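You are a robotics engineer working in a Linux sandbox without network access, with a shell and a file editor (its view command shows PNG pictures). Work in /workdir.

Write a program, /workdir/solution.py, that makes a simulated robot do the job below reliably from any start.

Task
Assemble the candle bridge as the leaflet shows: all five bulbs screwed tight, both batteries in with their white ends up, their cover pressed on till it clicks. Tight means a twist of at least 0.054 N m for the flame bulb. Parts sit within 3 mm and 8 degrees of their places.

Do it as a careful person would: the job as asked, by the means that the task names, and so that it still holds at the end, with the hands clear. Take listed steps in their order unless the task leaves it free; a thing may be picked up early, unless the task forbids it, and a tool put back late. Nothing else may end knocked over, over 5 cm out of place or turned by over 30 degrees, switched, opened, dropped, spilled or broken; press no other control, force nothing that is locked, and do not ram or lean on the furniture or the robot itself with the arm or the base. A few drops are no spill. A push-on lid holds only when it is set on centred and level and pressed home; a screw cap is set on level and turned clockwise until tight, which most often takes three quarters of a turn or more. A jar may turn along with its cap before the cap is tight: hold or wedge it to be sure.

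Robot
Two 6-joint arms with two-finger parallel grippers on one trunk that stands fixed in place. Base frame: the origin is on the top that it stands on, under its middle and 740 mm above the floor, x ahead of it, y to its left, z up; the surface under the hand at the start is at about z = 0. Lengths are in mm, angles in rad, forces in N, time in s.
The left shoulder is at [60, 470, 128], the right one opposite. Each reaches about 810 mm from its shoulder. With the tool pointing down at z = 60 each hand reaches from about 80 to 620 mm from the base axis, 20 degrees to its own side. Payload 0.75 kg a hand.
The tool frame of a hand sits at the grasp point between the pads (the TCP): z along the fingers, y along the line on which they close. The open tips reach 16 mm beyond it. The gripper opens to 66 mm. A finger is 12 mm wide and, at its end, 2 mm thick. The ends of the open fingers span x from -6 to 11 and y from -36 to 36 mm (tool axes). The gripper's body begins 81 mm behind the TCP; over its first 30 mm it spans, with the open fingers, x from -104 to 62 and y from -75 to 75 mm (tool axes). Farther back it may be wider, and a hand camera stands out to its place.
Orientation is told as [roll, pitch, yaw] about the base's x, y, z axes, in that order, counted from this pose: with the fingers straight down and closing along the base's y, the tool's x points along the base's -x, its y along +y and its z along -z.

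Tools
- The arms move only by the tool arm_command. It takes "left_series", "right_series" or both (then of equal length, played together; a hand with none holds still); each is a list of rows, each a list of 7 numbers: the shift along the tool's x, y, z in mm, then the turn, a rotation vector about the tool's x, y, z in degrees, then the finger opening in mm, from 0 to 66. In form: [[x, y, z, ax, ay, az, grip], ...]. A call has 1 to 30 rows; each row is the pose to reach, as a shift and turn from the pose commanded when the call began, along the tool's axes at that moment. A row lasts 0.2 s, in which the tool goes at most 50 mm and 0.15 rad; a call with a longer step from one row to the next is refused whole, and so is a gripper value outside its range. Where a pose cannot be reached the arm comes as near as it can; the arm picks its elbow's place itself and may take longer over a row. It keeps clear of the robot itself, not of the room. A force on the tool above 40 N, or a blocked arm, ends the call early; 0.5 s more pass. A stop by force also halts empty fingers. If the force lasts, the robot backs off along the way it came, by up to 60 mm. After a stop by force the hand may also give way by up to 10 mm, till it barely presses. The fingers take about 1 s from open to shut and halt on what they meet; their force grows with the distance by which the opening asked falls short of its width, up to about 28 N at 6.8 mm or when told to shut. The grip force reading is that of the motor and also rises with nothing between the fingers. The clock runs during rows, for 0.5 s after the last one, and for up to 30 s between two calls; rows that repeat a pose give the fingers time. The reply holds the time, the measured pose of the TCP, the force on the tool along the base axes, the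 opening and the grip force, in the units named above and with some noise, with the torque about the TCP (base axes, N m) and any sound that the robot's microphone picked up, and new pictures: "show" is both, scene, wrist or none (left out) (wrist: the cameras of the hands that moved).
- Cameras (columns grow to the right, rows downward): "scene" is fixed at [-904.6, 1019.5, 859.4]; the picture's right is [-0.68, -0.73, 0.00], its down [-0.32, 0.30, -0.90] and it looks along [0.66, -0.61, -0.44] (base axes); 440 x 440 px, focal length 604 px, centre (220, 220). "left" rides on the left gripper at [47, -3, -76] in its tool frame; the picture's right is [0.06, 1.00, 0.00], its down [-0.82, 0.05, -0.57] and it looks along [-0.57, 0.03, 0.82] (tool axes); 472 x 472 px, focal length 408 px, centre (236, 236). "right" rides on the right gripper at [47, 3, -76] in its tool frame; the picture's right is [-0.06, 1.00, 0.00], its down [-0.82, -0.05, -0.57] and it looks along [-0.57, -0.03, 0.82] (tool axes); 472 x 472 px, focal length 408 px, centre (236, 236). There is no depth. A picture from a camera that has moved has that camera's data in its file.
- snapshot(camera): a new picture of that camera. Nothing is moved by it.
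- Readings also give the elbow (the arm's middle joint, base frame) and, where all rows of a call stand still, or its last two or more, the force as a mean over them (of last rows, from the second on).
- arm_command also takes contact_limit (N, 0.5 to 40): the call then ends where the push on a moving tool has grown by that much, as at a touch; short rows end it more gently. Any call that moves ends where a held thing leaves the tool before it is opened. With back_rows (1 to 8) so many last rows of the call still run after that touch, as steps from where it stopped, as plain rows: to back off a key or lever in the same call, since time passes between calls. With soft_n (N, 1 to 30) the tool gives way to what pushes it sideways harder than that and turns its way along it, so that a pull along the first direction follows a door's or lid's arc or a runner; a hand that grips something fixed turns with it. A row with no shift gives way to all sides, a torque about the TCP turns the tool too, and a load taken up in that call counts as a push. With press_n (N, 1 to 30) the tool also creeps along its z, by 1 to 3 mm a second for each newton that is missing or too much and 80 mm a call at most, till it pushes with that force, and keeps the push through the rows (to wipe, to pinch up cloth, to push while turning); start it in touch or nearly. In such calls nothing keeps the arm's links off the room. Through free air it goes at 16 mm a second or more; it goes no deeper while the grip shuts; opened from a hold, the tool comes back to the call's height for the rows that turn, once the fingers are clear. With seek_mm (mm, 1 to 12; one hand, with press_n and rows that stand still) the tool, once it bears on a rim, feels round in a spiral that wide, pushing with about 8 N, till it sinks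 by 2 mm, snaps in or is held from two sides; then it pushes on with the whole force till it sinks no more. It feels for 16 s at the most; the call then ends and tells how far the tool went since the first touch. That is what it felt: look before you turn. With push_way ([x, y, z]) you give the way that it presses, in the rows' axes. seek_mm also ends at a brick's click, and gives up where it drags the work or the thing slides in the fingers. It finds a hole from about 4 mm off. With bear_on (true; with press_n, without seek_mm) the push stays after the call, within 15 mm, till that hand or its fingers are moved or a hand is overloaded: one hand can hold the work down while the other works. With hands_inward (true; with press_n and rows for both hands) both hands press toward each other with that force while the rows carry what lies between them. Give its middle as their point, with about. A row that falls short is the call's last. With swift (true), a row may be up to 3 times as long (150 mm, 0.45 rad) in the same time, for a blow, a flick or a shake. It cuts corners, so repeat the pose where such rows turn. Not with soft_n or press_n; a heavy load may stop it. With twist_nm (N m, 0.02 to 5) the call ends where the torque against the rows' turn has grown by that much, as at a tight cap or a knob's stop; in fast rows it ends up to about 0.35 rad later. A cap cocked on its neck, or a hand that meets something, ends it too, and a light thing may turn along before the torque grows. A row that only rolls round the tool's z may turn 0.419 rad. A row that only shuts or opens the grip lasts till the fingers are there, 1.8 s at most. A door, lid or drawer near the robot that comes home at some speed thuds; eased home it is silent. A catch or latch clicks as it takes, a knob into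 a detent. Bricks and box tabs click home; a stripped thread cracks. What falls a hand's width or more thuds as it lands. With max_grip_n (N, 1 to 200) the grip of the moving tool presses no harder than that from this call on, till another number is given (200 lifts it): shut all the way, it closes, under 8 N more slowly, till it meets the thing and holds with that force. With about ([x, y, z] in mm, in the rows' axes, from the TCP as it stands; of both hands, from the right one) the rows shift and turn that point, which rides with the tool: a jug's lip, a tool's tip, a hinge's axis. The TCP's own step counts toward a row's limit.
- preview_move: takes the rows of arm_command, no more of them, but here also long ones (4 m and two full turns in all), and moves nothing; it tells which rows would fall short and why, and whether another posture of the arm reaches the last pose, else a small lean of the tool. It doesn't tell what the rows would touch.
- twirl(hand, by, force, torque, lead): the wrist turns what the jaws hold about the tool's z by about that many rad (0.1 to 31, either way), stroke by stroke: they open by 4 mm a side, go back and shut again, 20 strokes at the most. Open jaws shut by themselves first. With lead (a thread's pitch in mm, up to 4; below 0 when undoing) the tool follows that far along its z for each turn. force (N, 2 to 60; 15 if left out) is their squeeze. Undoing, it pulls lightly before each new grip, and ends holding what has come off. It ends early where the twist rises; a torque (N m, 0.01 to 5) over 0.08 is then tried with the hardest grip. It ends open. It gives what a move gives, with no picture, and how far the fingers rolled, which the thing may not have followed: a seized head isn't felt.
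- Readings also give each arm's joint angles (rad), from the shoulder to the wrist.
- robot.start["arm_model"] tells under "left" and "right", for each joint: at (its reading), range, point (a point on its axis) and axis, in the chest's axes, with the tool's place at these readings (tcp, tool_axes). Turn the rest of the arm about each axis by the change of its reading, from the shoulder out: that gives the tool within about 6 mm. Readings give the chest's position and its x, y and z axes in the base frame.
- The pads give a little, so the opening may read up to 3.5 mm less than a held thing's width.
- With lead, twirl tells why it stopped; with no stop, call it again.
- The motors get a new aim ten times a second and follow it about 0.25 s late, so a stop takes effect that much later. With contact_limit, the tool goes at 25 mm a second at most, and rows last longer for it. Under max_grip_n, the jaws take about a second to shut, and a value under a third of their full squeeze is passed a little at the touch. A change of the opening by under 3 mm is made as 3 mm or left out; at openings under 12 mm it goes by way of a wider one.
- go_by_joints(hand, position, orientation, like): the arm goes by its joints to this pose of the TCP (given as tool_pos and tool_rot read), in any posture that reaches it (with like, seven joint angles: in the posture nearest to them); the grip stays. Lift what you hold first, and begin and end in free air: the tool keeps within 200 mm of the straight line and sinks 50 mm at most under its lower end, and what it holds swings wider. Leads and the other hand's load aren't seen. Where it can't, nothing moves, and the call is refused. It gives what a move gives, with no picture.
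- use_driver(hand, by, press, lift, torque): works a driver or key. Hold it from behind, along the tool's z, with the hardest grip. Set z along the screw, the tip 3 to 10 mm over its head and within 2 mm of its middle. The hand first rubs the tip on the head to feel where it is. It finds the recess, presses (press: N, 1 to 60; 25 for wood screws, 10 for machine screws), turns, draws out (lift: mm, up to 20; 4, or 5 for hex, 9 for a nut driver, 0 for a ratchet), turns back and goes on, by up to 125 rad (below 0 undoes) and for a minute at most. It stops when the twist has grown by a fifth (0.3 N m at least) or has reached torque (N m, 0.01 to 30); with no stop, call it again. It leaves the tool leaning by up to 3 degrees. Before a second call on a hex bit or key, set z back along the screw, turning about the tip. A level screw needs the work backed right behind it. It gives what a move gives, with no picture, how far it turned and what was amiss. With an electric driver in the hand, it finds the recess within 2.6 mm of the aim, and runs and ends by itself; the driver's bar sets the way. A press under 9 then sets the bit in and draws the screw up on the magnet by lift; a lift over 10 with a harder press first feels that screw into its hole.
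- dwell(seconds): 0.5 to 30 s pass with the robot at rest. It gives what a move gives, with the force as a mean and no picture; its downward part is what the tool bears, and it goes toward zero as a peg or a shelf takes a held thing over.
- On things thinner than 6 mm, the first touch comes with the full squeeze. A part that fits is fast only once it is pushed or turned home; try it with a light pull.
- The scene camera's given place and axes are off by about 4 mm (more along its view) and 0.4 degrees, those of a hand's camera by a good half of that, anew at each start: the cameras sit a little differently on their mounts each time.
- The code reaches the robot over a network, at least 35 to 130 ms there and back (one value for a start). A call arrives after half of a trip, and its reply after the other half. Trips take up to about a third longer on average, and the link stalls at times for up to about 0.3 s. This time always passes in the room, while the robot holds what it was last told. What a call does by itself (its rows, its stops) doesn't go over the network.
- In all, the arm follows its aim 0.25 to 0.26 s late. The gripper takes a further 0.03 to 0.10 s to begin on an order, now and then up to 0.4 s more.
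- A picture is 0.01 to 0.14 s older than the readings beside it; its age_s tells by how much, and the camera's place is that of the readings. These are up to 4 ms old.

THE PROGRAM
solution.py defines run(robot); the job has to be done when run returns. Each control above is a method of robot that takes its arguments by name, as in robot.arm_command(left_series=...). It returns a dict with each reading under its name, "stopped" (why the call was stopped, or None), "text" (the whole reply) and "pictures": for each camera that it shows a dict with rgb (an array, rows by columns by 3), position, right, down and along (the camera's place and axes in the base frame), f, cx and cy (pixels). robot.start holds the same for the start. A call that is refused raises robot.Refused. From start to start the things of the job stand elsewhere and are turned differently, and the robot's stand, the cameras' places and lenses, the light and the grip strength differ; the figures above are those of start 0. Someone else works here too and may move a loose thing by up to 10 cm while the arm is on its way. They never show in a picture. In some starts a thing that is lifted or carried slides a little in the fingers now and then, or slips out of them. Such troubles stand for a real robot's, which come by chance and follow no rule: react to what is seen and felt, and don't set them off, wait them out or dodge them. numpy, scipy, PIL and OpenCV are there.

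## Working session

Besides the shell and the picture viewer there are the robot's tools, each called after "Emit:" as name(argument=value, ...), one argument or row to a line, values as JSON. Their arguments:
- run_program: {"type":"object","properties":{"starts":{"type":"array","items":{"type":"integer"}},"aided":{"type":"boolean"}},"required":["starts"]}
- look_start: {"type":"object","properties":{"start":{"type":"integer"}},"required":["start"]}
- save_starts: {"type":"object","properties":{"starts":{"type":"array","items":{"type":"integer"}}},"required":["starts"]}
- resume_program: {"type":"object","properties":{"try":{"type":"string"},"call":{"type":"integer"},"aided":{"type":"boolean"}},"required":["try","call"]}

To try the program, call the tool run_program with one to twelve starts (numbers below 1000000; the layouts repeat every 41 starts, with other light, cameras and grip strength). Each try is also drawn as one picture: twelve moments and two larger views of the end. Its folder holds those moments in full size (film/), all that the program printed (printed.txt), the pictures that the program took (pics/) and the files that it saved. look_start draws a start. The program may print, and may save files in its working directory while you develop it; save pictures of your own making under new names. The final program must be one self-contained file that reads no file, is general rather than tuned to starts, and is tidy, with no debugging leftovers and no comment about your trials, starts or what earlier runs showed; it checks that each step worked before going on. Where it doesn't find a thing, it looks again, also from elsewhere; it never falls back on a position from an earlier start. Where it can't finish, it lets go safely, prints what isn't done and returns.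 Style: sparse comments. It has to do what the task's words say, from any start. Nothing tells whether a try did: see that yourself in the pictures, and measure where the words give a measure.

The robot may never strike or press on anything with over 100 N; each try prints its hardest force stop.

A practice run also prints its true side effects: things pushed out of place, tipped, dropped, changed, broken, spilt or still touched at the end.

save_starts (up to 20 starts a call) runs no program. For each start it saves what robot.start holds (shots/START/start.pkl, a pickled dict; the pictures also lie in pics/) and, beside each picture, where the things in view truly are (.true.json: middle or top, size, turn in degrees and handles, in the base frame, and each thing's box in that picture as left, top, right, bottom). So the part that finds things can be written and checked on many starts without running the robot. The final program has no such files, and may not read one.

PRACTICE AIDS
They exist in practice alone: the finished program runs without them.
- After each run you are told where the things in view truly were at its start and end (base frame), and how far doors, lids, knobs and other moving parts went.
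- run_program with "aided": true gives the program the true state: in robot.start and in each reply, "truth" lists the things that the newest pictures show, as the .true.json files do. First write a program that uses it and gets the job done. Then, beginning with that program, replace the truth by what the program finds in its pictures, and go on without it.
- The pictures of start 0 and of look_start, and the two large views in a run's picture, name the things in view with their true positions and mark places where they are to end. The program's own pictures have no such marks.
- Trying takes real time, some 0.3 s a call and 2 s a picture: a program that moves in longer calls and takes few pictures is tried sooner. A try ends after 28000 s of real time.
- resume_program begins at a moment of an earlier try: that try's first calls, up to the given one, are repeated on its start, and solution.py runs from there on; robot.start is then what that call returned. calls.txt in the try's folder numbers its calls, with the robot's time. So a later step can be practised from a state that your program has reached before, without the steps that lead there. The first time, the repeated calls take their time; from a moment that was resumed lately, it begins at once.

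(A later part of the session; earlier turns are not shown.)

```bash
cd /workdir && cat src/c_vision.py src/d_arm.py
```

```text
# ------------------------------------------------------------------ vision

#PALETTE
PALETTE = [
    ('table', 1.50, (-.14, .14, 5.02), (.035, .029, .333), (-.010, -.012, .032)),
    ('wood', .32, (.21, -.32, 4.65), (.037, .042, .270), (-.026, .021, -.011)),
    ('wood', 1.18, (.19, -.29, 5.27), (.034, .037, .205), (-.013, -.034, .027)),
    ('rack', .47, (.33, -.38, 4.46), (.056, .057, .330), (-.066, -.077, .055)),
    ('rack', .53, (.27, -.30, 5.08), (.046, .055, .225), (-.039, -.084, .005)),
    ('red', .29, (.90, .12, 4.52), (.149, .071, .231), (.006, .041, -.061)),
    ('red', .39, (1.15, .07, 5.22), (.129, .035, .213), (.010, .017, .032)),
    ('red', .33, (.91, .08, 5.09), (.403, .038, .253), (.024, -.237, .038)),
    ('white', .46, (.01, -.00, 5.44), (.027, .027, .207), (-.006, -.016, -.004)),
    ('white', .42, (.08, -.10, 5.04), (.046, .044, .238), (-.046, -.047, .041)),
    ('white', .13, (.02, -.02, 4.97), (.040, .038, .260), (-.025, .049, .003)),
    ('green', .39, (-.39, -.27, 4.24), (.117, .081, .245), (.003, .015, -.004)),
    ('green', .61, (-.49, -.27, 4.76), (.144, .040, .225), (.073, .103, .058)),
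    ('orange', .50, (.21, -.75, 4.82), (.177, .077, .304), (-.222, .307, .023)),
    ('blue', .45, (-.20, .40, 4.51), (.130, .055, .318), (-.083, -.090, .039)),
    ('blue', .34, (-.56, .58, 4.85), (.149, .035, .347), (-.040, -.106, -.110)),
    ('blue', .21, (.09, .10, 4.46), (.073, .078, .351), (-.115, .046, -.040)),
    ('yellow', .88, (.20, -.52, 5.21), (.051, .044, .234), (-.033, -.101, .009)),
    ('yellow', .12, (.15, -.39, 4.98), (.063, .072, .305), (-.059, -.122, .014)),
    ('brass', 1.00, (.34, -.81, 4.83), (.134, .129, .234), (-.022, -.020, .022)),
    ('dark', .54, (.00, .06, 4.36), (.043, .037, .327), (-.033, -.140, .090)),
    ('dark', .46, (.26, .09, 3.87), (.270, .039, .274), (-.007, -.062, .017)),
    ('post', 1.00, (.12, -.09, 3.94), (.157, .042, .238), (.001, .022, .037)),
    ('metal', .50, (.07, -.08, 4.72), (.086, .050, .348), (-.104, -.097, -.003)),
    ('finger', 1.00, (.04, .02, 3.63), (.062, .050, .304), (-.033, .033, .008)),
]
#END
COLOURS = sorted({row[0] for row in PALETTE})


class Picture:
    """A picture from a hand's camera, with the likelihood of each colour at each pixel."""

    def __init__(self, arm, data):
        self.arm, self.q, self.width = arm, arm.q.copy(), arm.width
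        self.rgb = np.asarray(data['rgb'], np.float32)
        self.size, self.f = len(self.rgb), float(data['f'])
        self.centre = np.array([data['cx'], data['cy']], float) - .5
        logs = np.log(cv2.GaussianBlur(self.rgb, (0, 0), .9) + 6)
        self.tone = np.dstack([logs[..., 0] - logs[..., 1], logs[..., 2] - logs[..., 1], logs.max(2)])
        tone = self.tone.reshape(-1, 3)
        odds = {name: 0 for name in COLOURS}
        for name, weight, mean, spread, skew in PALETTE:
            L = np.diag(spread) + np.array([[0, 0, 0], [skew[0], 0, 0], [skew[1], skew[2], 0]])
            d = (tone - np.float32(mean)) @ np.linalg.inv(L).T.astype(np.float32)
            odds[name] += (1 + np.einsum('ij,ij->i', d, d) / 8) ** -5.5 * np.float32(weight / np.prod(spread))
        best = np.max(list(odds.values()), axis=0)
        self.odds = {name: np.uint8(255 * v / best + .5).reshape(self.size, -1) for name, v in odds.items()}
        hand = fingers_body(self.width) + [(P, 'finger') for P in pair(KNUCKLE, self.width)]
        self.hidden = self.mask(moved(inv(arm.mount), hand), 4 if arm.calibrated else 12)

    @property
    def camera(self):
        return self.arm.tool_at(self.q) @ self.arm.mount

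    def like(self, name):
        return self.odds[name] / np.float32(255)

    def project(self, X):
        return X[..., :2] / X[..., 2:] * self.f + self.centre

    def sees(self, P):
        """The pixels of these points, and which of them are in view."""
        X = apply(inv(self.camera), P)
        uv = self.project(np.concatenate([X[..., :2], np.maximum(X[..., 2:], 1)], -1))
        return uv, ((uv > 0) & (uv < self.size - 1)).all(-1) & ~pick(self.hidden, uv)

    def ground(self, uv, z):
        """Where the rays through these pixels meet the level z."""
        camera = self.camera
        uv = (np.asarray(uv, float) - self.centre) / self.f
        rays = np.concatenate([uv, np.ones_like(uv[..., :1])], -1) @ camera[:3, :3].T
        return camera[:3, 3] + rays * (z - camera[2, 3]) / np.minimum(rays[..., 2:], -.05)

    def paint(self, solids):
        """Label map and outlines of solids that are given in the camera's frame."""
        labels = np.zeros((self.size, self.size), np.uint8)
        outlines = []
        for k, (X, _) in enumerate(solids, 1):
            front = X[:, 2] > 12
            if not front.all():
                A, B = X[front][:, None], X[~front][None]
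                X = np.vstack([X[front], (A + (B - A) * (A[..., 2:] - 12) / (A - B)[..., 2:]).reshape(-1, 3)])
            uv = self.project(X)
            if len(uv) < 3 or (uv.max(0) < 0).any() or (uv.min(0) > self.size).any():
                continue
            hull = cv2.convexHull(uv.astype(np.float32), returnPoints=False).ravel()
            cv2.fillConvexPoly(labels, np.int32(np.round(uv[hull] * 16)), k, 8, 4)
            outlines.append((k, uv[hull], X[hull]))
        return labels, outlines

    def mask(self, solids, margin=0):
        area = np.uint8(self.paint(solids)[0] > 0)
        return cv2.dilate(area, np.ones((2 * margin + 1,) * 2, np.uint8)) > 0

    def contour(self, solids, hidden, step):
        """Visible points of the solids' outlines: place in space, pixel, normal, own and neighbouring label."""
        labels, outlines = self.paint(solids)
        labels[hidden] = 255
        rows = [np.zeros((0, 9))]
        for k, uv, X in outlines:
            d, Y = np.roll(uv, -1, 0) - uv, np.roll(X, -1, 0)
            length = norm(d) + 1e-9
            ends = np.r_[0, np.cumsum(length)]
            at = np.arange(step / 2, ends[-1], step)
            e = np.searchsorted(ends, at) - 1
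            s = (at - ends[e]) / length[e]
            u = uv[e] + d[e] * s[:, None]
            seen = ((u > 5) & (u < self.size - 6)).all(1)
            e, s, u = e[seen], s[seen], u[seen]
            n = np.c_[d[e, 1], -d[e, 0]] / length[e, None]
            s = s / Y[e, 2] / (s / Y[e, 2] + (1 - s) / X[e, 2])
            inner, outer, beyond = (pick(labels, u + w * n) for w in (-1.5, 2, 4))
            seen = (inner == k) & (outer < k) & (beyond != 255)
            rows.append(np.c_[X[e] + (Y[e] - X[e]) * s[:, None], u, n, inner, outer][seen])
        rows = np.vstack(rows)
        names = np.array(['any'] + [colour for _, colour in solids])
        own, other = names[rows[:, 7].astype(int)], names[rows[:, 8].astype(int)]
        keep = own != other
        return rows[keep, :3], rows[keep, 3:5], rows[keep, 5:7], own[keep], other[keep]

    def edges(self, u, n, own, other, reach):
        """How far along each normal the fitting edge lies, and how clear it is."""
        ts = np.arange(-reach - 2, reach + 2.1, .5)
        grid = np.float32(u[:, None] + n[:, None] * ts[:, None])
        side = np.float32(n[:, None, ::-1] * [1.2, -1.2])
        line = sum(sample(self.rgb, grid + w * side) for w in (-1, 0, 1)) / 3
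        slope = norm(line[:, 2:] - line[:, :-2])[:, 3:-3]
        contrast = norm(line[:, 7:-1] - line[:, 1:-7]) / (norm(line[:, 4:-4]) + 60)
        inside, outside = np.full((2,) + slope.shape, .7, np.float32)
        for name in set(own) & set(COLOURS):
            like = sample(self.odds[name], grid[own == name]) / 255
            inside[own == name], outside[own == name] = like[:, :-8], 1 - .8 * like[:, 8:]
        for name in set(other) & set(COLOURS):
            outside[other == name] = sample(self.odds[name], grid[other == name])[:, 8:] / 255
        ts = ts[4:-4]
        clear = np.minimum(contrast / .15, 1) * (.25 + .75 * inside) * (.25 + .75 * outside)
        peak = np.zeros(slope.shape, bool)
        peak[:, 1:-1] = (slope[:, 1:-1] >= slope[:, 2:]) & (slope[:, 1:-1] > slope[:, :-2])
        k = np.clip((peak * clear * np.sqrt(slope) * np.exp(-.5 * (ts / reach) ** 2)).argmax(1), 1, len(ts) - 2)
        i = np.arange(len(k))
        before, top, after = slope[i, k - 1], slope[i, k], slope[i, k + 1]
        shift = ts[k] + np.clip(.25 * (before - after) / np.minimum(before - 2 * top + after, -1e-3), -.5, .5)
        return shift, clear[i, k] * peak[i, k]


def pick(image, uv):
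    ij = np.clip(np.round(uv).astype(int), 0, len(image) - 1)
    return image[ij[..., 1], ij[..., 0]]


def sample(image, grid):
    return cv2.remap(image, grid[..., 0], grid[..., 1], cv2.INTER_LINEAR, borderMode=cv2.BORDER_REPLICATE)


def seen_from(camera, body, T):
    """The solids of a body at pose T, in the camera's frame."""
    local = inv(camera) @ T
    return moved(local, body(inv(local)[:3, 3]))


class Fit:
    """The pose at which a body's outlines lie on the edges of some pictures.

    A view is (picture, camera pose, hidden pixels). Spread says how far the pose may be from the prior.
    """

    def __init__(self, body, T, views, spread, reaches=(12, 9, 6, 4, 2.5, 2.5), prior=None, step=3.):
        prior = T if prior is None else prior
        stiffness = np.diag(1 / np.square(spread))
        for reach in reaches:
            marks = []
            for picture, camera, hidden in views:
                X, u, n, own, other = picture.contour(seen_from(camera, body, T), hidden, step)
                if len(u):
                    shift, clear = picture.edges(u, n, own, other, reach)
                    marks.append((picture, camera, apply(inv(T) @ camera, X), u + n * shift[:, None], n, clear))
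            self.pose, self.count, self.score, self.information = T, 0, 0., np.zeros((6, 6))
            if not marks:
                return
            clear = np.concatenate([mark[-1] for mark in marks])
            for _ in range(4):
                r, J = (np.concatenate(v) for v in zip(*[self.errors(T, *mark[:-1]) for mark in marks]))
                weight = clear / (1 + (r / (reach / 4)) ** 2) / max(reach / 4, 1) ** 2
                information = J.T @ (J * weight[:, None])
                d = -np.linalg.solve(information + stiffness, J.T @ (weight * r) + stiffness @ difference(T, prior))
                T = pose(T[:3, 3] + d[:3], rot(d[3:]) @ T[:3, :3])
        self.pose, self.count, self.information = T, len(r), information
        self.score = np.mean(np.minimum(clear / .3, 1) * np.exp(-.5 * (r / .9) ** 2))

    @staticmethod
    def errors(T, picture, camera, P, u, n):
        arms = P @ T[:3, :3].T
        X = apply(inv(camera), arms + T[:3, 3])
        g = np.c_[n, -(n * X[:, :2]).sum(1) / X[:, 2]] * picture.f / X[:, 2:] @ camera[:3, :3].T
        return ((picture.project(X) - u) * n).sum(1), np.c_[g, np.cross(arms, g)]


def best_fit(body, T, views, spread, shifts, reaches=(9, 6, 4, 3, 3), enough=.85):
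    """The best of the fits that begin at these shifts from T."""
    best = None
    for shift in shifts:
        fit = Fit(body, shifted(T, shift), views, spread, reaches, T)
        if best is None or fit.score > best.score:
            best = fit
        if best.score > enough:
            break
    return best


def view_of(picture):
    return picture, picture.camera, picture.hidden


def match_bridge(picture, body, T, turns):
    """Coarse poses of the bridge, best first: for each turn its red outline is slid onto the red pixels."""
    camera, free = picture.camera, ~picture.hidden
    red = (picture.like('red') > .5) & free
    count, blobs, stats, _ = cv2.connectedComponentsWithStats(cv2.morphologyEx(np.uint8(red), cv2.MORPH_CLOSE, np.ones((5, 5))))
    if count < 2 or stats[1:, 4].max() < 4000:
        return []
    red &= np.isin(blobs, 1 + np.flatnonzero(stats[1:, 4] > stats[1:, 4].max() / 4))
    middle = lambda area: picture.ground(np.argwhere(area[::3, ::3])[:, ::-1] * 3, 25).mean(0)
    goal, found = middle(red), []
    for turn in turns:
        guess = pose(goal * [1, 1, 0], rz(turn)) if T is None else pose(T[:3, 3], rz(turn) @ T[:3, :3])
        for _ in range(4):
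            solids = seen_from(camera, body, guess)
            labels = picture.paint(solids)[0]
            names = np.array(['any'] + [colour for _, colour in solids])
            area = (names == 'red')[labels] & free
            if area.sum() < 500:
                break
            guess = shifted(guess, 1.2 * (goal - middle(area)))
        else:
            marks = sum(picture.like(name)[(names == name)[labels] & free].sum() for name in ('white', 'dark', 'brass'))
            found.append((((area & red).sum() + marks) / (area | red).sum(), guess))
    return [guess for _, guess in sorted(found, key=lambda item: -item[0])]


def find_on_ground(pictures, colours, xs, ys, centres):
    """The pose of the rectangle xs by ys that best covers these colours on the table, among the allowed centres."""
    cell = 5.
    grid = np.dstack(np.meshgrid(np.arange(-100, 850, cell), np.arange(-700, 700, cell), [4.], indexing='ij'))
    total, count = np.zeros((2,) + grid.shape[:2], np.float32)
    for picture in pictures:
        uv, seen = picture.sees(grid)
        total += seen * (pick(np.max([picture.like(name) for name in colours], 0), uv) - .5)
        count += seen
    votes = total / (count + .3)
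    x, y = np.meshgrid(*[np.arange(-260, 261, cell)] * 2, indexing='ij')
    best = (-np.inf, None)
    for yaw in np.arange(-30, 31, 1.5) * DEG:
        u, v = x * np.cos(yaw) + y * np.sin(yaw), y * np.cos(yaw) - x * np.sin(yaw)
        out = np.maximum(np.maximum(xs[0] - u, u - xs[1]), np.maximum(ys[0] - v, v - ys[1]))
        kernel = np.float32(out < 0) - np.float32((out >= 0) & (out < 25) & (u < xs[1]))
        score = np.where(centres(grid), cv2.filter2D(votes, -1, kernel, borderType=cv2.BORDER_CONSTANT), -np.inf)
        if score.max() > best[0]:
            best = (score.max(), pose(grid.reshape(-1, 3)[score.argmax()] * [1, 1, 0], rz(yaw)))
    return best[1]




# ------------------------------------------------------------------ motion

class Arm:
    """One arm, moved in true coordinates through its calibration."""

    def __init__(self, robot, side):
        self.robot, self.side = robot, side
        self.chain = Chain(side)
        self.calibrated = False
        self.tune(np.zeros(15))
        self.opening, self.heard = 66., ''
        self.held = self.hold = self.grasp = None
        self.read(robot.start)
        self.command, self.ways = self.q + lead(self.q, 0), np.zeros(6)

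    def tune(self, errors):
        """Set the joints' offsets, the camera's misfit on its mount and the shoulder's shift."""
        s = self.chain.sign
        self.errors, self.offsets, self.base = errors, errors[:6], errors[12:]
        self.mount = pose((47.1, 2.8 * s, -75.9), rz(.0599 * s) @ ry(-.6129) @ rz(PI / 2)) @ pose(errors[6:9], rot(errors[9:12]))

    def read(self, reply):
        self.reply = reply
        q = np.delete(np.array(reply[self.side + '_joint angles'], float), 2)
        T = pose(reply[self.side + '_tool_pos'],
                 Rotation.from_euler('xyz', reply[self.side + '_tool_rot']).as_matrix() @ hand_turn(0))
        weight = np.repeat([.006, 1.], 3)
        A = np.vstack([self.chain.jacobian(q) * weight[:, None], np.eye(6)])
        b = np.r_[difference(T, self.chain.forward(q)) * weight, np.zeros(6)]
        self.q = q + np.linalg.lstsq(A, b, rcond=None)[0]
        self.width = reply[self.side + '_grip_width']
        self.force = np.array(reply[self.side + '_force'], float)
        self.twist = reply[self.side + '_ft_torque'][2]
        if reply.get('heard'):
            log('HEARD', reply['heard'])
            self.heard += reply['heard']

    def tool_at(self, q):
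        return shifted(self.chain.forward(q + self.offsets), self.base)

    @property
    def tool(self):
        return self.tool_at(self.q)

    def joints_for(self, T, near=None):
        q = self.chain.inverse(shifted(T, -self.base), near)
        if q is None:
            return None
        q = q - self.offsets
        return q if ((q >= LIMITS[:, 0]) & (q <= LIMITS[:, 1])).all() else None

    def send(self, commands, **options):
        """Play joint commands as rows; tells whether they all ran."""
        show = options.pop('show', 'none')
        todo = list(commands)
        while todo:
            start = self.chain.forward(self.command)
            rows, last, q = [], start, self.command
            while todo and len(rows) < 30:
                for share in (1, .5, .25, .1, .03):
                    aim = q + (todo[0] - q) * share
                    T = self.chain.forward(aim)
                    step = inv(last) @ T
                    turn = rotvec(step[:3, :3])
                    rolls = norm(turn[:2]) < 1e-6 and norm(step[:3, 3]) < 1e-6
                    if norm(step[:3, 3]) < 47 and norm(turn) < (.41 if rolls else .147):
                        break
                row = inv(start) @ T
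                turn = rotvec(row[:3, :3])
                if norm(turn) > 2.6:
                    break
                rows.append([float(v) for v in np.r_[row[:3, 3], turn / DEG, self.opening].round(4)])
                last, q = T, aim
                if share == 1:
                    todo.pop(0)
            reply = self.robot.arm_command(**{self.side + '_series': rows}, show='none' if todo else show, **options)
            self.read(reply)
            self.command = q
            if reply['stopped']:
                log('STOP', self.side, reply['stopped'], self.force)
                self.command = self.q + lead(self.q, 0)
                return False
        return True

    def follow(self, path, learn=1., rest=0, **options):
        """Take the joints along a path, one point a row. A share of the error that is left corrects later moves."""
        path = np.array(path)
        padded = np.vstack([self.q, self.q, path, path[-1]])
        ways = np.clip((padded[3:] - padded[:-3]) / (np.array([.03, .15, .12, .05, .05, .05]) * DEG), -1, 1)
        commands = [q + lead(q, way) for q, way in zip(path, ways)]
        preload = self.q + lead(self.q, ways[0])
        if abs(preload - self.command).max() > .3 * DEG:
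            commands.insert(0, preload)
        for way in ways:
            self.ways = np.where(abs(way) == 1, way, self.ways)
        done = self.send(commands + commands[-1:] * rest, **options)
        if done:
            self.command = self.command - learn * np.clip(path[-1] - self.q, -.04, .04) * abs(ways[-1])
        return done

    def relax(self, **options):
        """Stop pushing and stay where the hand is."""
        self.send([self.q + lead(self.q, 0)], **options)

    def pushing(self, q, force):
        """The command with which the hand, blocked at q, pushes straight down with this force."""
        torques = self.chain.jacobian(q)[2] * -force
        return q + lead(q, np.clip(torques / 500, -1, 1)) + torques / STIFFNESS

    def line(self, A, B, step=6., near=None):
        """Joint path along a straight line, or None if a part of it is out of reach."""
        d = difference(B, A)
        n = int(max(norm(d[:3]) / step, norm(d[3:]) / min(.12, step / 100))) + 1
        path = [self.q if near is None else near]
        for s in np.arange(1, n + 1) / n:
            path.append(self.joints_for(pose(A[:3, 3] + s * d[:3], rot(s * d[3:]) @ A[:3, :3]), path[-1]))
            if path[-1] is None:
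                return None
        return path[1:]

    def move(self, T, step=6., learn=.5, rest=1, **options):
        path = self.line(self.tool, T, step)
        if path is None:
            raise Trouble('out of reach')
        if not self.follow(path, learn, rest, **options):
            raise Trouble(self.reply['stopped'])

    def nudge(self, T, tip, step=2., learn=.7, **options):
        """A short move that is exact at this point of the tool: where the wrist can make up for them, the heavy joints do not turn back."""
        J = self.chain.jacobian(self.q + self.offsets)
        J[:3] += np.cross(J[3:].T, self.tool[:3, :3] @ tip).T
        error = difference(T @ pose(tip), self.tool @ pose(tip))
        weight, heavy = np.array([10, 10, 2, 60, 60, 60]), self.ways * [1, 1, 1, 0, 0, 0]
        A, b = np.vstack([J * weight[:, None], np.diag([60, 60, 10, 1, 1, 1])]), np.r_[error * weight, np.zeros(6)]
        change = lsq_linear(A, b, (np.where(heavy > 0, 0, -np.inf), np.where(heavy < 0, 0, np.inf)), 'bvls').x
        left = J @ change - error
        if left[2] > 1.2 or left[2] < -4 or norm(left[3:]) > 1.2 * DEG:
            change = np.linalg.lstsq(A, b, rcond=None)[0]
        moving = abs(change) > .02 * DEG
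        self.ways = np.where(moving, np.sign(change), self.ways)
        n, goal = int(norm(error[:3]) / step) + 1, self.q + change
        commands = [q + lead(q, self.ways * moving) for q in self.q + np.r_[1:n + 1, n][:, None] / n * change]
        if not self.send(commands, **options):
            raise Trouble(self.reply['stopped'])
        self.command = self.command - learn * np.clip(goal - self.q, -.04, .04) * moving
        return difference(self.tool @ pose(tip), T @ pose(tip))

    def roll(self, turn, **options):
        """Turn the last joint alone; above 0 is clockwise, seen from behind the hand."""
        n = int(abs(turn) / .35) + 1
        if not self.send([self.command + np.eye(6)[5] * self.chain.sign * turn * k / n for k in range(1, n + 1)], **options):
            raise Trouble(self.reply['stopped'])

    def paced(self, points, step=38.):
        """Rows along a chain of joint points, easing in and out."""
        points = np.array([self.q] + list(points))
        poses = [self.chain.forward(q) for q in points]
        gaps = np.array([difference(b, a) for a, b in zip(poses, poses[1:])])
        cost = np.r_[0, np.cumsum(np.maximum(norm(gaps[:, :3]) / step, norm(gaps[:, 3:]) / .138) + 1e-6)]
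        n = int(np.ceil(cost[-1] + 1.2))
        pace = np.ones(n)
        pace[0], pace[-1] = .5, .3
        at = np.cumsum(pace) / pace.sum() * cost[-1]
        return np.array([np.interp(at, cost, column) for column in points.T]).T

    def grip(self, opening, force=None, **options):
        self.opening = float(opening)
        if force:
            options['max_grip_n'] = force
        self.send([self.command], **options)

    def picture(self):
        if self.side not in self.reply.get('pictures', {}):
            self.send([self.command], show='wrist')
        return Picture(self, self.reply['pictures'][self.side])


ERRORS = np.r_[np.array([.7, .4, .5, 2.2, 1.4, 3.]) * DEG, 1.4, 1.4, 2.4, np.full(3, .2 * DEG), 3.3, 3., 1.3]


def fit_fingers(pictures):
    """Where the tool lies in the camera's frame, from the outlines of the open fingers."""
    arm = pictures[0].arm
    views = [(picture, arm.mount, np.zeros_like(picture.hidden)) for picture in pictures]
    fit = Fit(lambda eye: fingers_body(pictures[0].width), pose(), views, [2, 2, 2, .002, .002, .002],
              (25, 20, 16, 12, 9, 6, 4, 2.5, 2.5))
    fit.tool = inv(arm.mount) @ fit.pose
    return fit


def calibrate(sightings, fingers):
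    """Tune the arms so that their sightings of the bridge agree. Gives the bridge's pose and the worst misfit."""
    arms = list(fingers)
    middle = pose((0, 0, 50))
    scale = np.array([.3, .3, .4, .0015, .0015, .0015])
    weights = {arm: np.linalg.cholesky(fit.information * (fit.score > .6) / 20 + 1e-9 * np.eye(6)).T
               for arm, fit in fingers.items()}

    def misfit(z):
        for arm, errors in zip(arms, z[3:].reshape(-1, 15)):
            arm.tune(errors * ERRORS)
        bridge = pose((z[0], z[1], 0), rz(z[2])) @ middle
        return np.concatenate([difference(picture.camera @ seen @ middle, bridge) / scale for picture, seen in sightings]
                              + [weights[arm] @ difference(arm.mount @ fingers[arm].tool, pose()) for arm in arms] + [z[3:]])

    first = sightings[0][0].camera @ sightings[0][1]
    z = np.concatenate([first[:2, 3], [heading(first[:, 0])]] + [arm.errors / ERRORS for arm in arms])
    z = least_squares(misfit, z, loss='soft_l1', f_scale=3).x
    return pose((z[0], z[1], 0), rz(z[2])), abs(misfit(z)[:6 * len(sightings)]).max()
```

```bash
cd /workdir && cat src/e_world.py src/e_xfind.py
```

```text
# ------------------------------------------------------------------- world

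@functools.cache
def part_points(part):
    return surface(part.solids, 2.5)


@functools.cache
def bridge_points():
    posts = [s for k in range(5) for s in post(k, STEP_TOP[k])[:2]]
    return np.vstack([surface(PLATE[:1] + STEPS, 4.), surface(HOLDER + posts, 3.)])


class Thing:
    """A part and where it was last seen."""

    def __init__(self, part, T, score=1., views=()):
        self.part, self.pose, self.score, self.views = part, T, score, list(views)
        self.failed = collections.Counter()

    @property
    def at(self):
        return self.pose[:3, 3]


class World:
    """What is known of the table."""

    def __init__(self):
        self.bridge = self.leaflet = None
        self.boards, self.things, self.seated = [], [], {}
        self.leads, self.bridge_lost = [], False
        unknown = [(box((400, 420), (-300, 300), (0, 60)), 'white'), (box((520, 540), (-300, 300), (60, 265)), 'white')]
        self.fixed = np.vstack([surface(TRUNK, 12.), surface([(np.vstack([P for P, _ in unknown]), 'white')], 15.)])

    def furnish(self, boards, leaflet):
        self.boards, self.leaflet = boards, leaflet
        self.fixed = np.vstack([surface(TRUNK, 12.), apply(leaflet, surface(LEAFLET, 9.))]
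                               + [apply(T, surface(body, 3.)) for T, body in boards])

    def body(self, eye):
        return bridge_body(eye, self.seated)

    def lose(self, thing):
        if thing in self.things:
            self.things.remove(thing)
            self.leads.append((thing.part, thing.at))

    def missing(self, part):
        return max(sum(slot.part is part for slot in SLOTS) - sum(kind is part for kind, _ in self.placed()), 0)

    def floor(self, P, margin=0.):
        level = np.zeros(np.shape(P)[:-1])
        for T, _ in self.boards:
            level[(abs(apply(inv(T), P)[..., :2]) < [BOARD_X + margin, BOARD_Y + margin]).all(-1)] = BOARD_TOP
        return level

    def placed(self, without=None):
        """Kind and pose of all parts, loose or seated."""
        return ([(thing.part, thing.pose) for thing in self.things if thing is not without]
                + [(slot.part, self.bridge @ T) for slot, T in self.seated.items() if slot is not without])

    def obstacles(self, without=None, bridge=True):
        clouds = [self.fixed] + [apply(thing.pose, part_points(thing.part)) for thing in self.things if thing is not without]
        if bridge and self.bridge is not None:
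            clouds += [apply(self.bridge @ T, part_points(slot.part)) for slot, T in self.seated.items() if slot is not without]
            clouds.append(apply(self.bridge, bridge_points()))
        return np.vstack(clouds)


class Gauge:
    """Measures how near the hand, with what it holds, comes to the obstacles and to the floor."""

    def __init__(self, world, cloud, opening, load=()):
        solids = list(load) + ([] if opening is None else pair(FINGER, opening) + pair(KNUCKLE, opening) + PALM)
        self.world, self.cloud = world, self.prepared(cloud)
        self.corners = np.vstack(solids)
        self.centres = np.array([(P.min(0) + P.max(0)) / 2 for P in solids])
        self.radii = np.array([norm(P - centre).max() + 40 for P, centre in zip(solids, self.centres)])
        faces = [np.vstack([ConvexHull(P).equations, np.c_[np.eye(3), -P.max(0)], np.c_[-np.eye(3), P.min(0)]]) for P in solids]
        self.faces = [np.unique(E.round(4), axis=0) for E in faces]

    @staticmethod
    def prepared(cloud):
        return np.ascontiguousarray(np.c_[cloud, np.ones(len(cloud)), (cloud ** 2).sum(1)].T, np.float32)

    def gap(self, T, cloud=None):
        cloud = self.cloud if cloud is None else self.prepared(cloud)
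        centres, back = apply(T, self.centres), inv(T)
        spheres = np.c_[-2 * centres, (centres ** 2).sum(1) - self.radii ** 2, np.ones(len(centres))]
        gap = 40.
        for faces, near in zip(self.faces, np.float32(spheres) @ cloud < 0):
            near = np.flatnonzero(near)
            if len(near):
                gap = min(gap, (np.float32(faces @ back) @ cloud[:4].take(near, 1)).max(0).min())
        return gap

    def height(self, T):
        P = apply(T, self.corners)
        return (P[:, 2] - self.world.floor(P, 2.5)).min()

    def room(self, T):
        return min(self.gap(T), self.height(T))


def plan_route(arm, goal, gauge):
    """Joint points from where the arm is to the goal, over or round the obstacles."""
    ends = [arm.tool, arm.tool_at(goal)]
    rooms = [gauge.room(T) for T in ends]

    def lifted(q, level, pull):
        T = arm.tool_at(q)
        inward = unit((arm.chain.shoulder - T[:3, 3]) * [1, 1, 0])
        return arm.joints_for(shifted(T, UP * max(level - T[2, 3], 0) + pull * inward), q)

    def worst(points):
        least = np.inf
            for s in np.linspace(0, 1, int(abs(b - a).max() / .04) + 2)[1:]:
                T = arm.tool_at(a + (b - a) * s)
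                need = min([22.] + [room - 1 + .25 * norm(T[:3, 3] - end[:3, 3]) for room, end in zip(rooms, ends)])
                least = min(least, gauge.room(T) - need)
                if least < best[0]:
                    return least
        return least

    best = (-np.inf, None)
    low = min(T[2, 3] for T in ends)
    for rise, pull in sorted(itertools.product((0, 40, 80, 120, 170, 220), (0, 50, 120, -70)), key=lambda w: w[0] + 1.5 * abs(w[1])):
        tops = [lifted(q, low + rise, pull) for q in (arm.q, goal)]
        if all(q is not None for q in tops):
            steps = [lifted(q, min(low + rise, T[2, 3] + 30), 0) for q, T in zip((arm.q, goal), ends)]
            points = [q for q in (arm.q, steps[0], tops[0], tops[1], steps[1], goal) if q is not None]
            slack = worst(points)
            if slack > best[0]:
                best = (slack, points)
            if slack >= 0:
                break
    if best[0] < -12:
        raise Trouble('no free way for the arm')
    return [a + (b - a) * s for a, b in zip(best[1], best[1][1:]) for s in np.arange(1, 7) / 6]


def plan_view(arm, gauge, target, distance, yaw=0., tilt=0., roll=0., margin=20.):
    """Joints for the free view of the target that is nearest to the one wished for; yaw counts from the arm's own way."""
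    radial = heading(np.asarray(target) - arm.chain.shoulder)
    changes = itertools.product((0, .3, -.3, .6, -.6, 1, -1, 1.5, -1.5, 2.2, -2.2), (0, -.15, .15, -.3, .3, -.5, .5, -.8), (0, 25, -25, 55, -55, 95, -95, 150))
    for turn, lean, back in sorted(changes, key=lambda c: abs(c[0]) + 2.5 * abs(c[1]) + abs(c[2]) / 70):
        R = hand_turn(radial + yaw + turn, tilt + lean, roll)
        T = pose(target - R @ (arm.mount[:3, 2] * (distance + back) + arm.mount[:3, 3]), R)
        q = arm.joints_for(T)
        if q is not None and distance + back > 125 and -.6 < tilt + lean < .9 and gauge.room(T) >= margin:
            return q
    raise Trouble('no free view')


# ----------------------------------------------------------- finding parts

def cover_of(picture, world, without=None, nearer=np.inf, margin=2):
    """The pixels that known things take up, counting only those nearer than this."""
    camera = picture.camera
    solids = moved(inv(camera), TRUNK)
    if world.leaflet is not None and nearer == np.inf:
        solids += moved(inv(camera) @ world.leaflet, LEAFLET)
    if norm(world.bridge[:3, 3] - camera[:3, 3]) < nearer + 100:
        solids += seen_from(camera, bridge_body, world.bridge)
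    for part, T in world.placed(without):
        if norm(T[:3, 3] - camera[:3, 3]) < nearer:
            solids += moved(inv(camera) @ T, part.solids)
    return picture.hidden | picture.mask(solids, margin)


def filling(picture, body, T, hidden):
    """How well the colours inside a body's outline agree with it, and over how many pixels."""
    solids = seen_from(picture.camera, body, T)
    labels = picture.paint(solids)[0] * ~hidden
    likes = np.concatenate([[]] + [picture.like(name)[labels == k] for k, (_, name) in enumerate(solids, 1) if name in picture.odds])
    return likes.sum(), len(likes)


def rest(world, part, at, R):
    """The pose in which a part that is turned by R rests at this place."""
    return pose((at[0], at[1], world.floor(np.array([at]))[0] - (part.points @ R[2]).min()), R)


def level(world, part, T):
    """The nearest pose in which the part stands or lies flat."""
    axis = T[:3, 2]
    flat = UP * np.sign(axis[2]) if abs(axis[2]) > .7 else unit(axis * [1, 1, 0])
    return rest(world, part, T[:3, 3], swing(axis, flat) @ T[:3, :3])


def postures(part, way):
    """The turns in which a part may lie about if it looks long in this direction."""
    turns = [rz(way)]
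    if part is COVER:
        turns += [rz(way) @ rot(a * EX) for a in (PI / 2, -PI / 2, PI)]
    else:
        turns += [rz(way) @ ry(a) for a in ((PI / 2,) if part.reversible else (PI / 2, -PI / 2))]
    return turns + [ry(PI)] * (part is BATTERY)


def patches(picture, part, hidden):
    """Pixel lists of the unexplained patches that have this part's colour and about its size."""
    area = cv2.morphologyEx(np.uint8((picture.odds[part.mark] > 200) & ~hidden), cv2.MORPH_OPEN, np.ones((4, 4)))
    count, blobs = cv2.connectedComponents(cv2.morphologyEx(area, cv2.MORPH_CLOSE, np.ones((3, 3))))
    for k in range(1, count):
        uv = np.argwhere(blobs == k)[:, ::-1]
        at = picture.ground(uv.mean(0), 20)
        depth = apply(inv(picture.camera), at)[2]
        size = len(uv) * (depth / picture.f) ** 2 / (4 * part.reach * max(part.half, part.radius))
        if .15 < size < 2.6 and -60 < at[0] < 640 and abs(at[1]) < 585 and depth < 520:
            yield uv


def guesses_at(picture, world, part, uv):
    P = picture.ground(uv[::3], part.radius)
    way = heading(np.linalg.eigh(np.cov(P[:, :2].T))[1][:, 1])
    for R in postures(part, way):
        middle = np.vstack([Q for Q, name in part.solids if name == part.mark]).mean(0) @ R.T
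        T = rest(world, part, P.mean(0), R)
        for _ in range(2):
            T = rest(world, part, picture.ground(uv.mean(0), T[2, 3] + middle[2]) - middle, R)
        yield T


def locate(world, part, T, pictures, without=None, reaches=(10, 7, 4, 2.5, 2.5), loose=1.):
    """Fit a resting part to the nearest pictures that show it. The score covers outline and colour."""
    views = []
    for picture in sorted(pictures, key=lambda p: norm(p.camera[:3, 3] - T[:3, 3])):
        uv, seen = picture.sees(T[:3, 3])
        if seen and len(views) < 5:
            hidden = cover_of(picture, world, without, norm(picture.camera[:3, 3] - T[:3, 3]))
            if not pick(hidden, uv):
                views.append((picture, picture.camera, hidden))
    flat = level(world, part, T)
    fits = [Fit(part.body, flat, views, [6 * loose, 6 * loose, 1.2] + [.005 if abs(flat[2, 2]) > .99 else .04] * 2 + [.2], reaches)]
    if part in (COLLAR, COVER):
        fits.append(Fit(part.body, T, views, [6 * loose, 6 * loose, 4, .2, .2, .2], reaches))
        fits[-1].score -= .04
    fit = max(fits, key=lambda f: f.score)
    fills = np.array([filling(picture, part.body, fit.pose, hidden) for picture, _, hidden in views] + [(0, 1)]).sum(0)
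    fit.score *= min(fills[0] / fills[1] / .8, 1)
    fit.views = [picture for picture, _, _ in views if filling(picture, part.body, fit.pose, picture.hidden)[0] > 50]
    return fit


def discover(world, pictures, fresh=None):
    """Add the parts that these pictures show and that are not known yet."""
    parts = [part for part in PARTS if any(slot.part is part and slot not in world.seated for slot in SLOTS)]
    for least in (.62, .45):
        for picture in pictures if fresh is None else fresh:
            hidden = cover_of(picture, world, margin=5)
            for part in parts:
                for uv in patches(picture, part, hidden):
                    fits = [locate(world, part, T, pictures) for T in guesses_at(picture, world, part, uv)]
                    fit = max(fits, key=lambda f: f.score)
                    clash = any(norm(T[:3, 3] - fit.pose[:3, 3]) < .8 * min(part.radius, part.half) + .8 * min(other.radius, other.half)
                                for other, T in world.placed())
                    if fit.score > least and fit.count > 30 and not clash:
                        world.things.append(Thing(part, fit.pose, fit.score, fit.views))
```

```bash
cd /workdir && cat src/e_zplan.py src/f_survey.py
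```

```text
# --------------------------------------------------------- choosing grasps

# Where along its axis a part is held, and how far the fingertips reach past that point.
HOLDS = {BATTERY: ((18, 6), (17, 4), (15, 2.3)), COVER: ((4, 9), (2, 5)), COLLAR: ((0, 4.2), (0, 2.5)),
         SLEEVE: ((12, 11), (10, 5.5), (6, 3)), BULB: ((-2, 9), (-2, 4), (-1, 2.3))}
SQUEEZE = {BATTERY: 20, COVER: 28, COLLAR: 20, SLEEVE: 14, BULB: 20}
LEANS = np.array([0, 10, 20, 30, 38, 45, 52, 70, 90, 135]) * DEG
SPINS = np.arange(24) * 15 * DEG
STANDOFF, BULB_OPENING = 55., 32.


class Grasp:
    """A way to hold a part, but for the spin about the part's axis."""

    def __init__(self, part, lean, hold, lengthwise=False):
        self.lean = lean
        height, depth = HOLDS[part][hold]
        self.width = 2 * (part.reach if lengthwise else part.radius)
        self.spins = SPINS if part.round else np.array([0, PI]) + lengthwise * PI / 2
        R = hand_turn(0, lean)
        self.pose = pose(UP * height * (abs(lean) < 1.3) - R @ [0 if part is BULB and not lean else PAD_X, 0, TIP - depth], R)
        self.cost = 3 * abs(lean) + .6 * hold + .5 * lengthwise + 4 * (part is BULB and lean != 0)

    def at(self, spin):
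        return pose(R=rz(spin)) @ self.pose

    def opening(self, slack):
        return min(self.width + slack, 66)


@functools.cache
def grasps(part):
    found = [Grasp(part, lean, hold, lengthwise) for lean in np.r_[LEANS, -LEANS[1:]]
             for hold in range(len(HOLDS[part])) for lengthwise in {False, not part.round}]
    return sorted(found, key=lambda grasp: grasp.cost)


def backed(T, distance):
    return shifted(T, -distance * T[:3, 2])


def strain(arm, T):
    """How awkward a pose is for the arm."""
    q = arm.joints_for(T)
    if q is None:
        return np.inf
    margin = np.minimum(q - LIMITS[:, 0], LIMITS[:, 1] - q)
    if margin.min() < .05:
        return np.inf
    return 12 * (np.maximum([.2, .2, .75, .3, .3, .4] - margin, 0) ** 2).sum() + .15 * abs(q[5]) + .3 * abs(q[3])


class Site:
    """A place where a part is taken up or put down. Rates the hand's poses there."""

    def __init__(self, world, arm, T, without=None, rise=None):
        self.world, self.arm, self.pose, self.rise = world, arm, T, rise
        cloud = world.obstacles(without)
        self.cloud = cloud[norm(cloud - T[:3, 3]) < 340]
        self.gauges, self.rated = {}, {}

    def gauge(self, opening):
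        if opening not in self.gauges:
            self.gauges[opening] = Gauge(self.world, self.cloud, opening)
        return self.gauges[opening]

    def rate(self, T, opening, limit, least=1.2):
        if T[2, 2] > -.53 or abs(T[2, 1]) > .55:
            return np.inf
        if self.rise is None:
            way = [backed(T, 20), backed(T, STANDOFF), raised(T, 25)]
        else:
            way = [raised(T, self.rise / 2), raised(T, self.rise)]
        gauge, cost, gap = self.gauge(opening), 0, 40
        for P in [T] + way:
            cost = max(cost, strain(self.arm, P))
            if cost + 9 / gap >= limit or (P is T and gauge.height(T) < 2 * least - 1.2):
                return np.inf
            gap = min(gap, gauge.gap(P))
            if gap <= least:
                return np.inf
        return cost + 9 / gap

    def best(self, grasp):
        """Cost, spin and finger opening of the best use of this grasp here."""
        if grasp not in self.rated:
            best = (np.inf, None, None)
            for slack, extra in ((14, 0), (7, 1.)) if self.rise is None else ((6, 0),):
                for spin in grasp.spins:
                    cost = extra + self.rate(self.pose @ grasp.at(spin), grasp.opening(slack), best[0] - extra)
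                    if cost < best[0]:
                        best = (cost, spin, grasp.opening(slack))
            self.rated[grasp] = best
        return self.rated[grasp]


def framings(part, T):
    """The equivalent poses of a part from which its grasps are reckoned."""
    R = T[:3, :3]
    if part.round and abs(R[2, 2]) < .95:
        x = unit(UP - R[2, 2] * R[:, 2])
        R = np.c_[x, np.cross(R[:, 2], x), R[:, 2]]
    turns = [R, R @ ry(PI)] if part.reversible else [R]
    return [pose(T[:3, 3], R) for R in turns if R[2, 2] > -.5 or not part.reversible]


class Plan:
    """One arm's way to take a part from where it is to a target site."""

    def __init__(self, cost=np.inf, thing=None, start=None, grasp=None, spin=None, opening=None, target=None):
        self.cost, self.thing, self.start, self.grasp = cost, thing, start, grasp
        self.spin, self.opening, self.target = spin, opening, target


def sources(world, thing, arms, T):
    return [Site(world, arm, framed, thing) for arm in arms for framed in framings(thing.part, T)]


def plan_transfer(thing, origins, targets, limit=np.inf):
    """The cheapest plan from one of these sites to one of those, or None."""
    best = Plan(limit)
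    for source, target in itertools.product(origins, targets):
        for grasp in grasps(thing.part) if source.arm is target.arm else ():
            cost = grasp.cost + 1.5 * thing.failed[source.arm, grasp]
            if cost < best.cost and cost + source.best(grasp)[0] < best.cost:
                rating, spin, opening = source.best(grasp)
                cost += rating + target.best(grasp)[0]
                if cost < best.cost:
                    best = Plan(cost, thing, source.pose, grasp, spin, opening, target)
    return best if best.target else None


def free_spots(world, thing, arm):
    """Level places with room round them, the handiest for this arm first."""
    cloud = world.obstacles(thing)
    spots = np.array(list(itertools.product(np.arange(90., 520, 15), np.arange(-500., 501, 15), [0])))
    spots = spots[world.floor(spots, 32) == world.floor(spots, -32)]
    room = cKDTree(cloud[cloud[:, 2] < 120, :2]).query(spots[:, :2])[0]
    reach = norm(spots[:, :2] - arm.chain.shoulder[:2])
    cost = abs(reach - 370) / 40 + 300 / room + 9 * (room < 42)
    chosen = []
    for k in np.argsort(cost):
        if room[k] > 34 and len(chosen) < 5 and all(norm(spots[k] - spot) > 90 for spot in chosen):
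            chosen.append(spots[k])
    return chosen


def resting_sites(world, thing, arm):
    """Sites at which this arm could put the part down, spot by spot."""
    part = thing.part
    for spot in free_spots(world, thing, arm):
        radial = heading(spot - arm.chain.shoulder)
        turns = [R for way in np.arange(4) * PI / 4 for R in postures(part, radial + way)
                 if R[2, 2] > -.5 and (R[2, 2] < .5 or (part is not BULB and not (part.round and way)))]
        yield [Site(world, arm, rest(world, part, spot, R), thing, 25) for R in turns if part is not COLLAR or R[2, 2] > .5]


def plan_staging(world, thing, arms, targets):
    """A plan to put the part down so that it can be taken to a target from there, or None."""
    best, total = None, np.inf
    for arm in arms:
        origins = sources(world, thing, [arm], thing.pose)
        if any(origin.best(grasp)[0] < np.inf for grasp in grasps(thing.part) for origin in origins):
            for sites in resting_sites(world, thing, arm):
                for site in sites:
                    first = plan_transfer(thing, origins, [site], total)
                    second = first and plan_transfer(thing, sources(world, thing, arms, site.pose), targets, total - first.cost)
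                    if second:
                        best, total = first, first.cost + second.cost
                if best:
                    return best
    return None


def plan_strokes(world, arm, slot):
    """The tool's pose upright over a bulb at the start of a stroke, the stroke's length, and the arm's strain."""
    at = apply(world.bridge, slot.pose[:3, 3]) + UP * 6.5
    q = arm.joints_for(pose(at, hand_turn(heading(at - arm.chain.shoulder))))
    if q is None:
        return None, 0, np.inf
    gauge = Gauge(world, world.obstacles(slot), BULB_OPENING)
    poses = [arm.tool_at(np.r_[q[:5], arm.chain.sign * roll]) for roll in np.arange(-2.7, 2.71, .15)]
    runs = [list(run) for free, run in itertools.groupby(poses, lambda T: gauge.gap(T) > 1.5) if free]
    run = max(runs, key=len, default=[])
    if len(run) < 8:
        return None, 0, np.inf
    return run[0], .15 * (len(run) - 1), strain(arm, arm.tool_at(q))


# ------------------------------------------------------- moving the bridge

BRIDGE_LOAD = [PLATE[0][0], np.vstack([P for P, _ in STEPS]), np.vstack([P for P, _ in HOLDER]),
               np.vstack([P for k in range(5) for P, _ in post(k, STEP_TOP[k])])]


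def awkwardness(bridge):
    """How hard it is for the hands to reach all places of a bridge that stands like this."""
    posts = apply(bridge, np.c_[POST_X, np.full(5, POST_Y), np.zeros(5)])
    far = [norm(posts[:, :2] - (60, side)).max() for side in (470, -470)]
    return max(far[0] - 560, 0) / 10 + max(far[1] - 530, 0) / 4 + max(160 - norm(posts).min(), 0) / 4


def stands(bridge):
    """Poses to which the bridge may be moved, the best first."""
    def cost(T):
        return awkwardness(T) + .6 * abs(wrap(heading(T[:, 0]) - heading(bridge[:, 0]))) + norm(T[:3, 3] - bridge[:3, 3]) / 200

    choices = itertools.product((255, 245, 268, 232, 282), (-40, -25, -55, -10, -70, 5, -85), (15, 5, 25, -5, 35), (0, PI))
    return sorted((pose((x, y, 0), rz(turn * DEG + flip)) @ pose((0, -POST_Y, 0)) for x, y, turn, flip in choices), key=cost)


def bridge_grips():
    for lean, step in ((0, 2), (.12, 2), (-.12, 2), (.24, 2), (-.24, 2)):
        for yaw in (0, PI):
            R = hand_turn(yaw, lean)
            yield pose((POST_X[step], POST_Y, STEP_TOP[step] - 5) - R @ [PAD_X, 0, 0], R)


def plan_haul(world, arms):
    """Arm, grip and way of the bridge to a good stand, as low over the table as the things round it allow."""
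    cloud, start = world.obstacles(bridge=False), world.bridge
    hull = Gauge(world, cloud[norm(cloud - (280, 0, 0)) < 420], None, BRIDGE_LOAD)
    hand = Gauge(world, cloud, 66)
    around = Gauge(world, world.obstacles(), 66)
    holds = [(arm, G) for G in bridge_grips() for arm in sorted(arms, key=lambda a: norm(a.chain.shoulder - start[:3, 3]))
             if max(strain(arm, raised(start @ G, z)) for z in (0, 30)) < np.inf and min(around.gap(raised(start @ G, z)) for z in (0, 40, 80)) > 2]
    loose = [(thing.part, thing.pose) for thing in world.things]
    tight = min(hull.gap(raised(start, 5)), 7) - 1

    def way(goal, height, via):
        turn = wrap(heading(goal[:, 0]) - heading(start[:, 0]))
        middle = (start[:3, 3] + goal[:3, 3]) / 2 if via is None else np.r_[via, 0]
        keys = [np.r_[start[:2, 3], height, 0], np.r_[middle[:2], height, turn / 2 * (via is None)],
                np.r_[middle[:2], height, turn / (1 + (via is None))], np.r_[goal[:2, 3], height, turn]]
        keys = [np.r_[start[:3, 3], 0]] + keys
        points = [a + (b - a) * s for a, b in zip(keys, keys[1:])
                  for s in np.linspace(0, 1, int(max(norm((b - a)[:3]) / 12, abs(b - a)[3] / .07)) + 2)[1:] if abs(b - a).max() > 1e-6]
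        return [pose(p[:3], rz(p[3]) @ start[:3, :3]) for p in points]

    goals = [T for T in stands(start) if hull.gap(T) > 8 and not world.floor(apply(T, BRIDGE_LOAD[0]), 6).any()
             and all(hull.gap(T, apply(P, part.points)) > 30 for part, P in loose)][:12]
    for height in (6, 16, 32, 50, 72):
        for goal, via in itertools.product(goals, (None, (265, -30), (265, 30), (240, -20), (290, -20), (265, -70))):
            path = way(goal, height, via)
            if all(hull.gap(T) > tight and hull.height(T) > 2 for T in path if T[2, 3] >= height):
                for arm, G in holds:
                    joints = [arm.joints_for(T @ G) for T in path + [raised(goal, 90)]]
                    if (all(q is not None for q in joints) and abs(np.diff(joints, axis=0)).max() < .6
                            and min(hand.gap(T @ G) for T in path) > 8):
                        return arm, G, path, goal
    raise Trouble('there is no way to move the bridge')
# ------------------------------------------------------------------ survey

SWEEP = (130, 170), (300, 170), (480, 200), (520, 400), (350, 340), (330, 480), (190, 370)


class Surveyor:
    """Moves the hands about in free air and finds out where things are."""

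    def __init__(self, robot):
        self.robot, self.world = robot, World()
        self.arms = [Arm(robot, side) for side in ('left', 'right')]
        self.recent, self.searches = [], 0

    def gauge(self, arm, opening=None, without=None):
        load = [] if arm.held is None else [apply(arm.hold, arm.held.part.points)]
        return Gauge(self.world, self.world.obstacles(without), arm.width if opening is None else opening, load)

    def travel(self, arm, q, **options):
        if q is None:
            raise Trouble('out of reach')
        if not arm.follow(arm.paced(plan_route(arm, q, self.gauge(arm))), **options):
            raise Trouble(arm.reply['stopped'])

    def park(self, arm):
        q = arm.joints_for(pose((270, -arm.chain.sign * 370, 230), hand_turn(0)))
        if abs(q - arm.q).max() > .1:
            self.travel(arm, q)

    def take_turn(self, arm):
        for other in self.arms:
            if other is not arm:
                self.park(other)

    def look(self, arm, target, distance, *way, **options):
        self.take_turn(arm)
        self.travel(arm, plan_view(arm, self.gauge(arm), np.array(target, float), distance, *way, **options), rest=1, show='wrist')
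        return arm.picture()

    def sight_bridge(self, picture):
        """The bridge's pose in the camera's frame, or None."""
        guesses = match_bridge(picture, self.world.body, None, np.arange(24) * 15 * DEG)[:5]
        if self.world.bridge is not None:
            guesses = match_bridge(picture, self.world.body, self.world.bridge, (0, -.1, .1))[:1] + guesses
        for guess in guesses:
            fit = Fit(self.world.body, guess, [view_of(picture)], [40, 40, 20, .1, .1, .3], (20, 16, 12, 9, 6, 4, 2.5, 2.5), step=4)
            if fit.score > .68 and fit.count > 150:
                return inv(picture.camera) @ fit.pose
        return None

    def search_bridge(self, arm):
        for x, y in ((280, -15), (340, 70), (340, -100), (200, 70), (200, -100), (420, 0)):
            picture = self.look(arm, (x, y, 30), 380, 0, .1, margin=40)
            seen = self.sight_bridge(picture)
            if seen is not None:
                return picture, seen
        raise Trouble('the bridge was not found')

    def calibrate(self):
        """Look at the bridge from many sides with each hand. Gives the pictures."""
        for _ in range(3):
            sightings, fingers = [], {}
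            for arm in self.arms:
                sightings.append(self.search_bridge(arm))
                fingers[arm] = fit_fingers([sightings[-1][0]])
                self.world.bridge = calibrate(sightings, fingers)[0]
                for way in ((300, -1.6, .3, .15), (260, -.9, -.35, -.1), (320, -.3, .55, .1), (250, .3, .1, -.2),
                            (300, .9, -.35, .15), (280, 1.6, .4, -.1)):
                    picture = self.look(arm, apply(self.world.bridge, (0, 0, 50)), *way, margin=30)
                    seen = self.sight_bridge(picture)
                    if seen is not None:
                        sightings.append((picture, seen))
                        self.world.bridge = calibrate(sightings, fingers)[0]
                fingers[arm] = fit_fingers([picture for picture, _ in sightings if picture.arm is arm])
                arm.calibrated = True
            self.world.bridge, worst = calibrate(sightings, fingers)
            log('calibration', len(sightings), worst, [f.score for f in fingers.values()], self.world.bridge[:2, 3])
            if worst < 8 and len(sightings) >= 11:
                return [picture for picture, _ in sightings]
        raise Trouble('the views of the bridge do not agree')

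    def sweep(self, arm, yaw=0.):
        """Pictures of all of this arm's side of the table."""
        return [self.look(arm, (x, -arm.chain.sign * y, 10), 310, yaw, .15, margin=35) for x, y in SWEEP]

    def find_furniture(self, pictures):
        def refine(solids, T):
            return Fit(lambda eye: solids, T, [view_of(p) for p in pictures if norm(p.camera[:3, 3] - T[:3, 3]) < 500],
                       [5, 5, .01, 1e-4, 1e-4, .03], (16, 12, 9, 6, 4, 3), step=6).pose

        boards = []
        for sign, extras in ((1, PEGS), (-1, RACKS)):
            T = find_on_ground(pictures, ('wood', 'rack'), (-BOARD_X, BOARD_X), (-BOARD_Y, BOARD_Y), lambda P: P[..., 1] * sign > 0)
            boards.append((refine([SLAB] + extras, T), extras))
        T = find_on_ground(pictures, ('white', 'red', 'dark'), (0, 90), (-210, 210), lambda P: (abs(P[..., 0] - 490) < 130) & (abs(P[..., 1]) < 200))
        self.world.furnish(boards, refine(LEAFLET, T))
```

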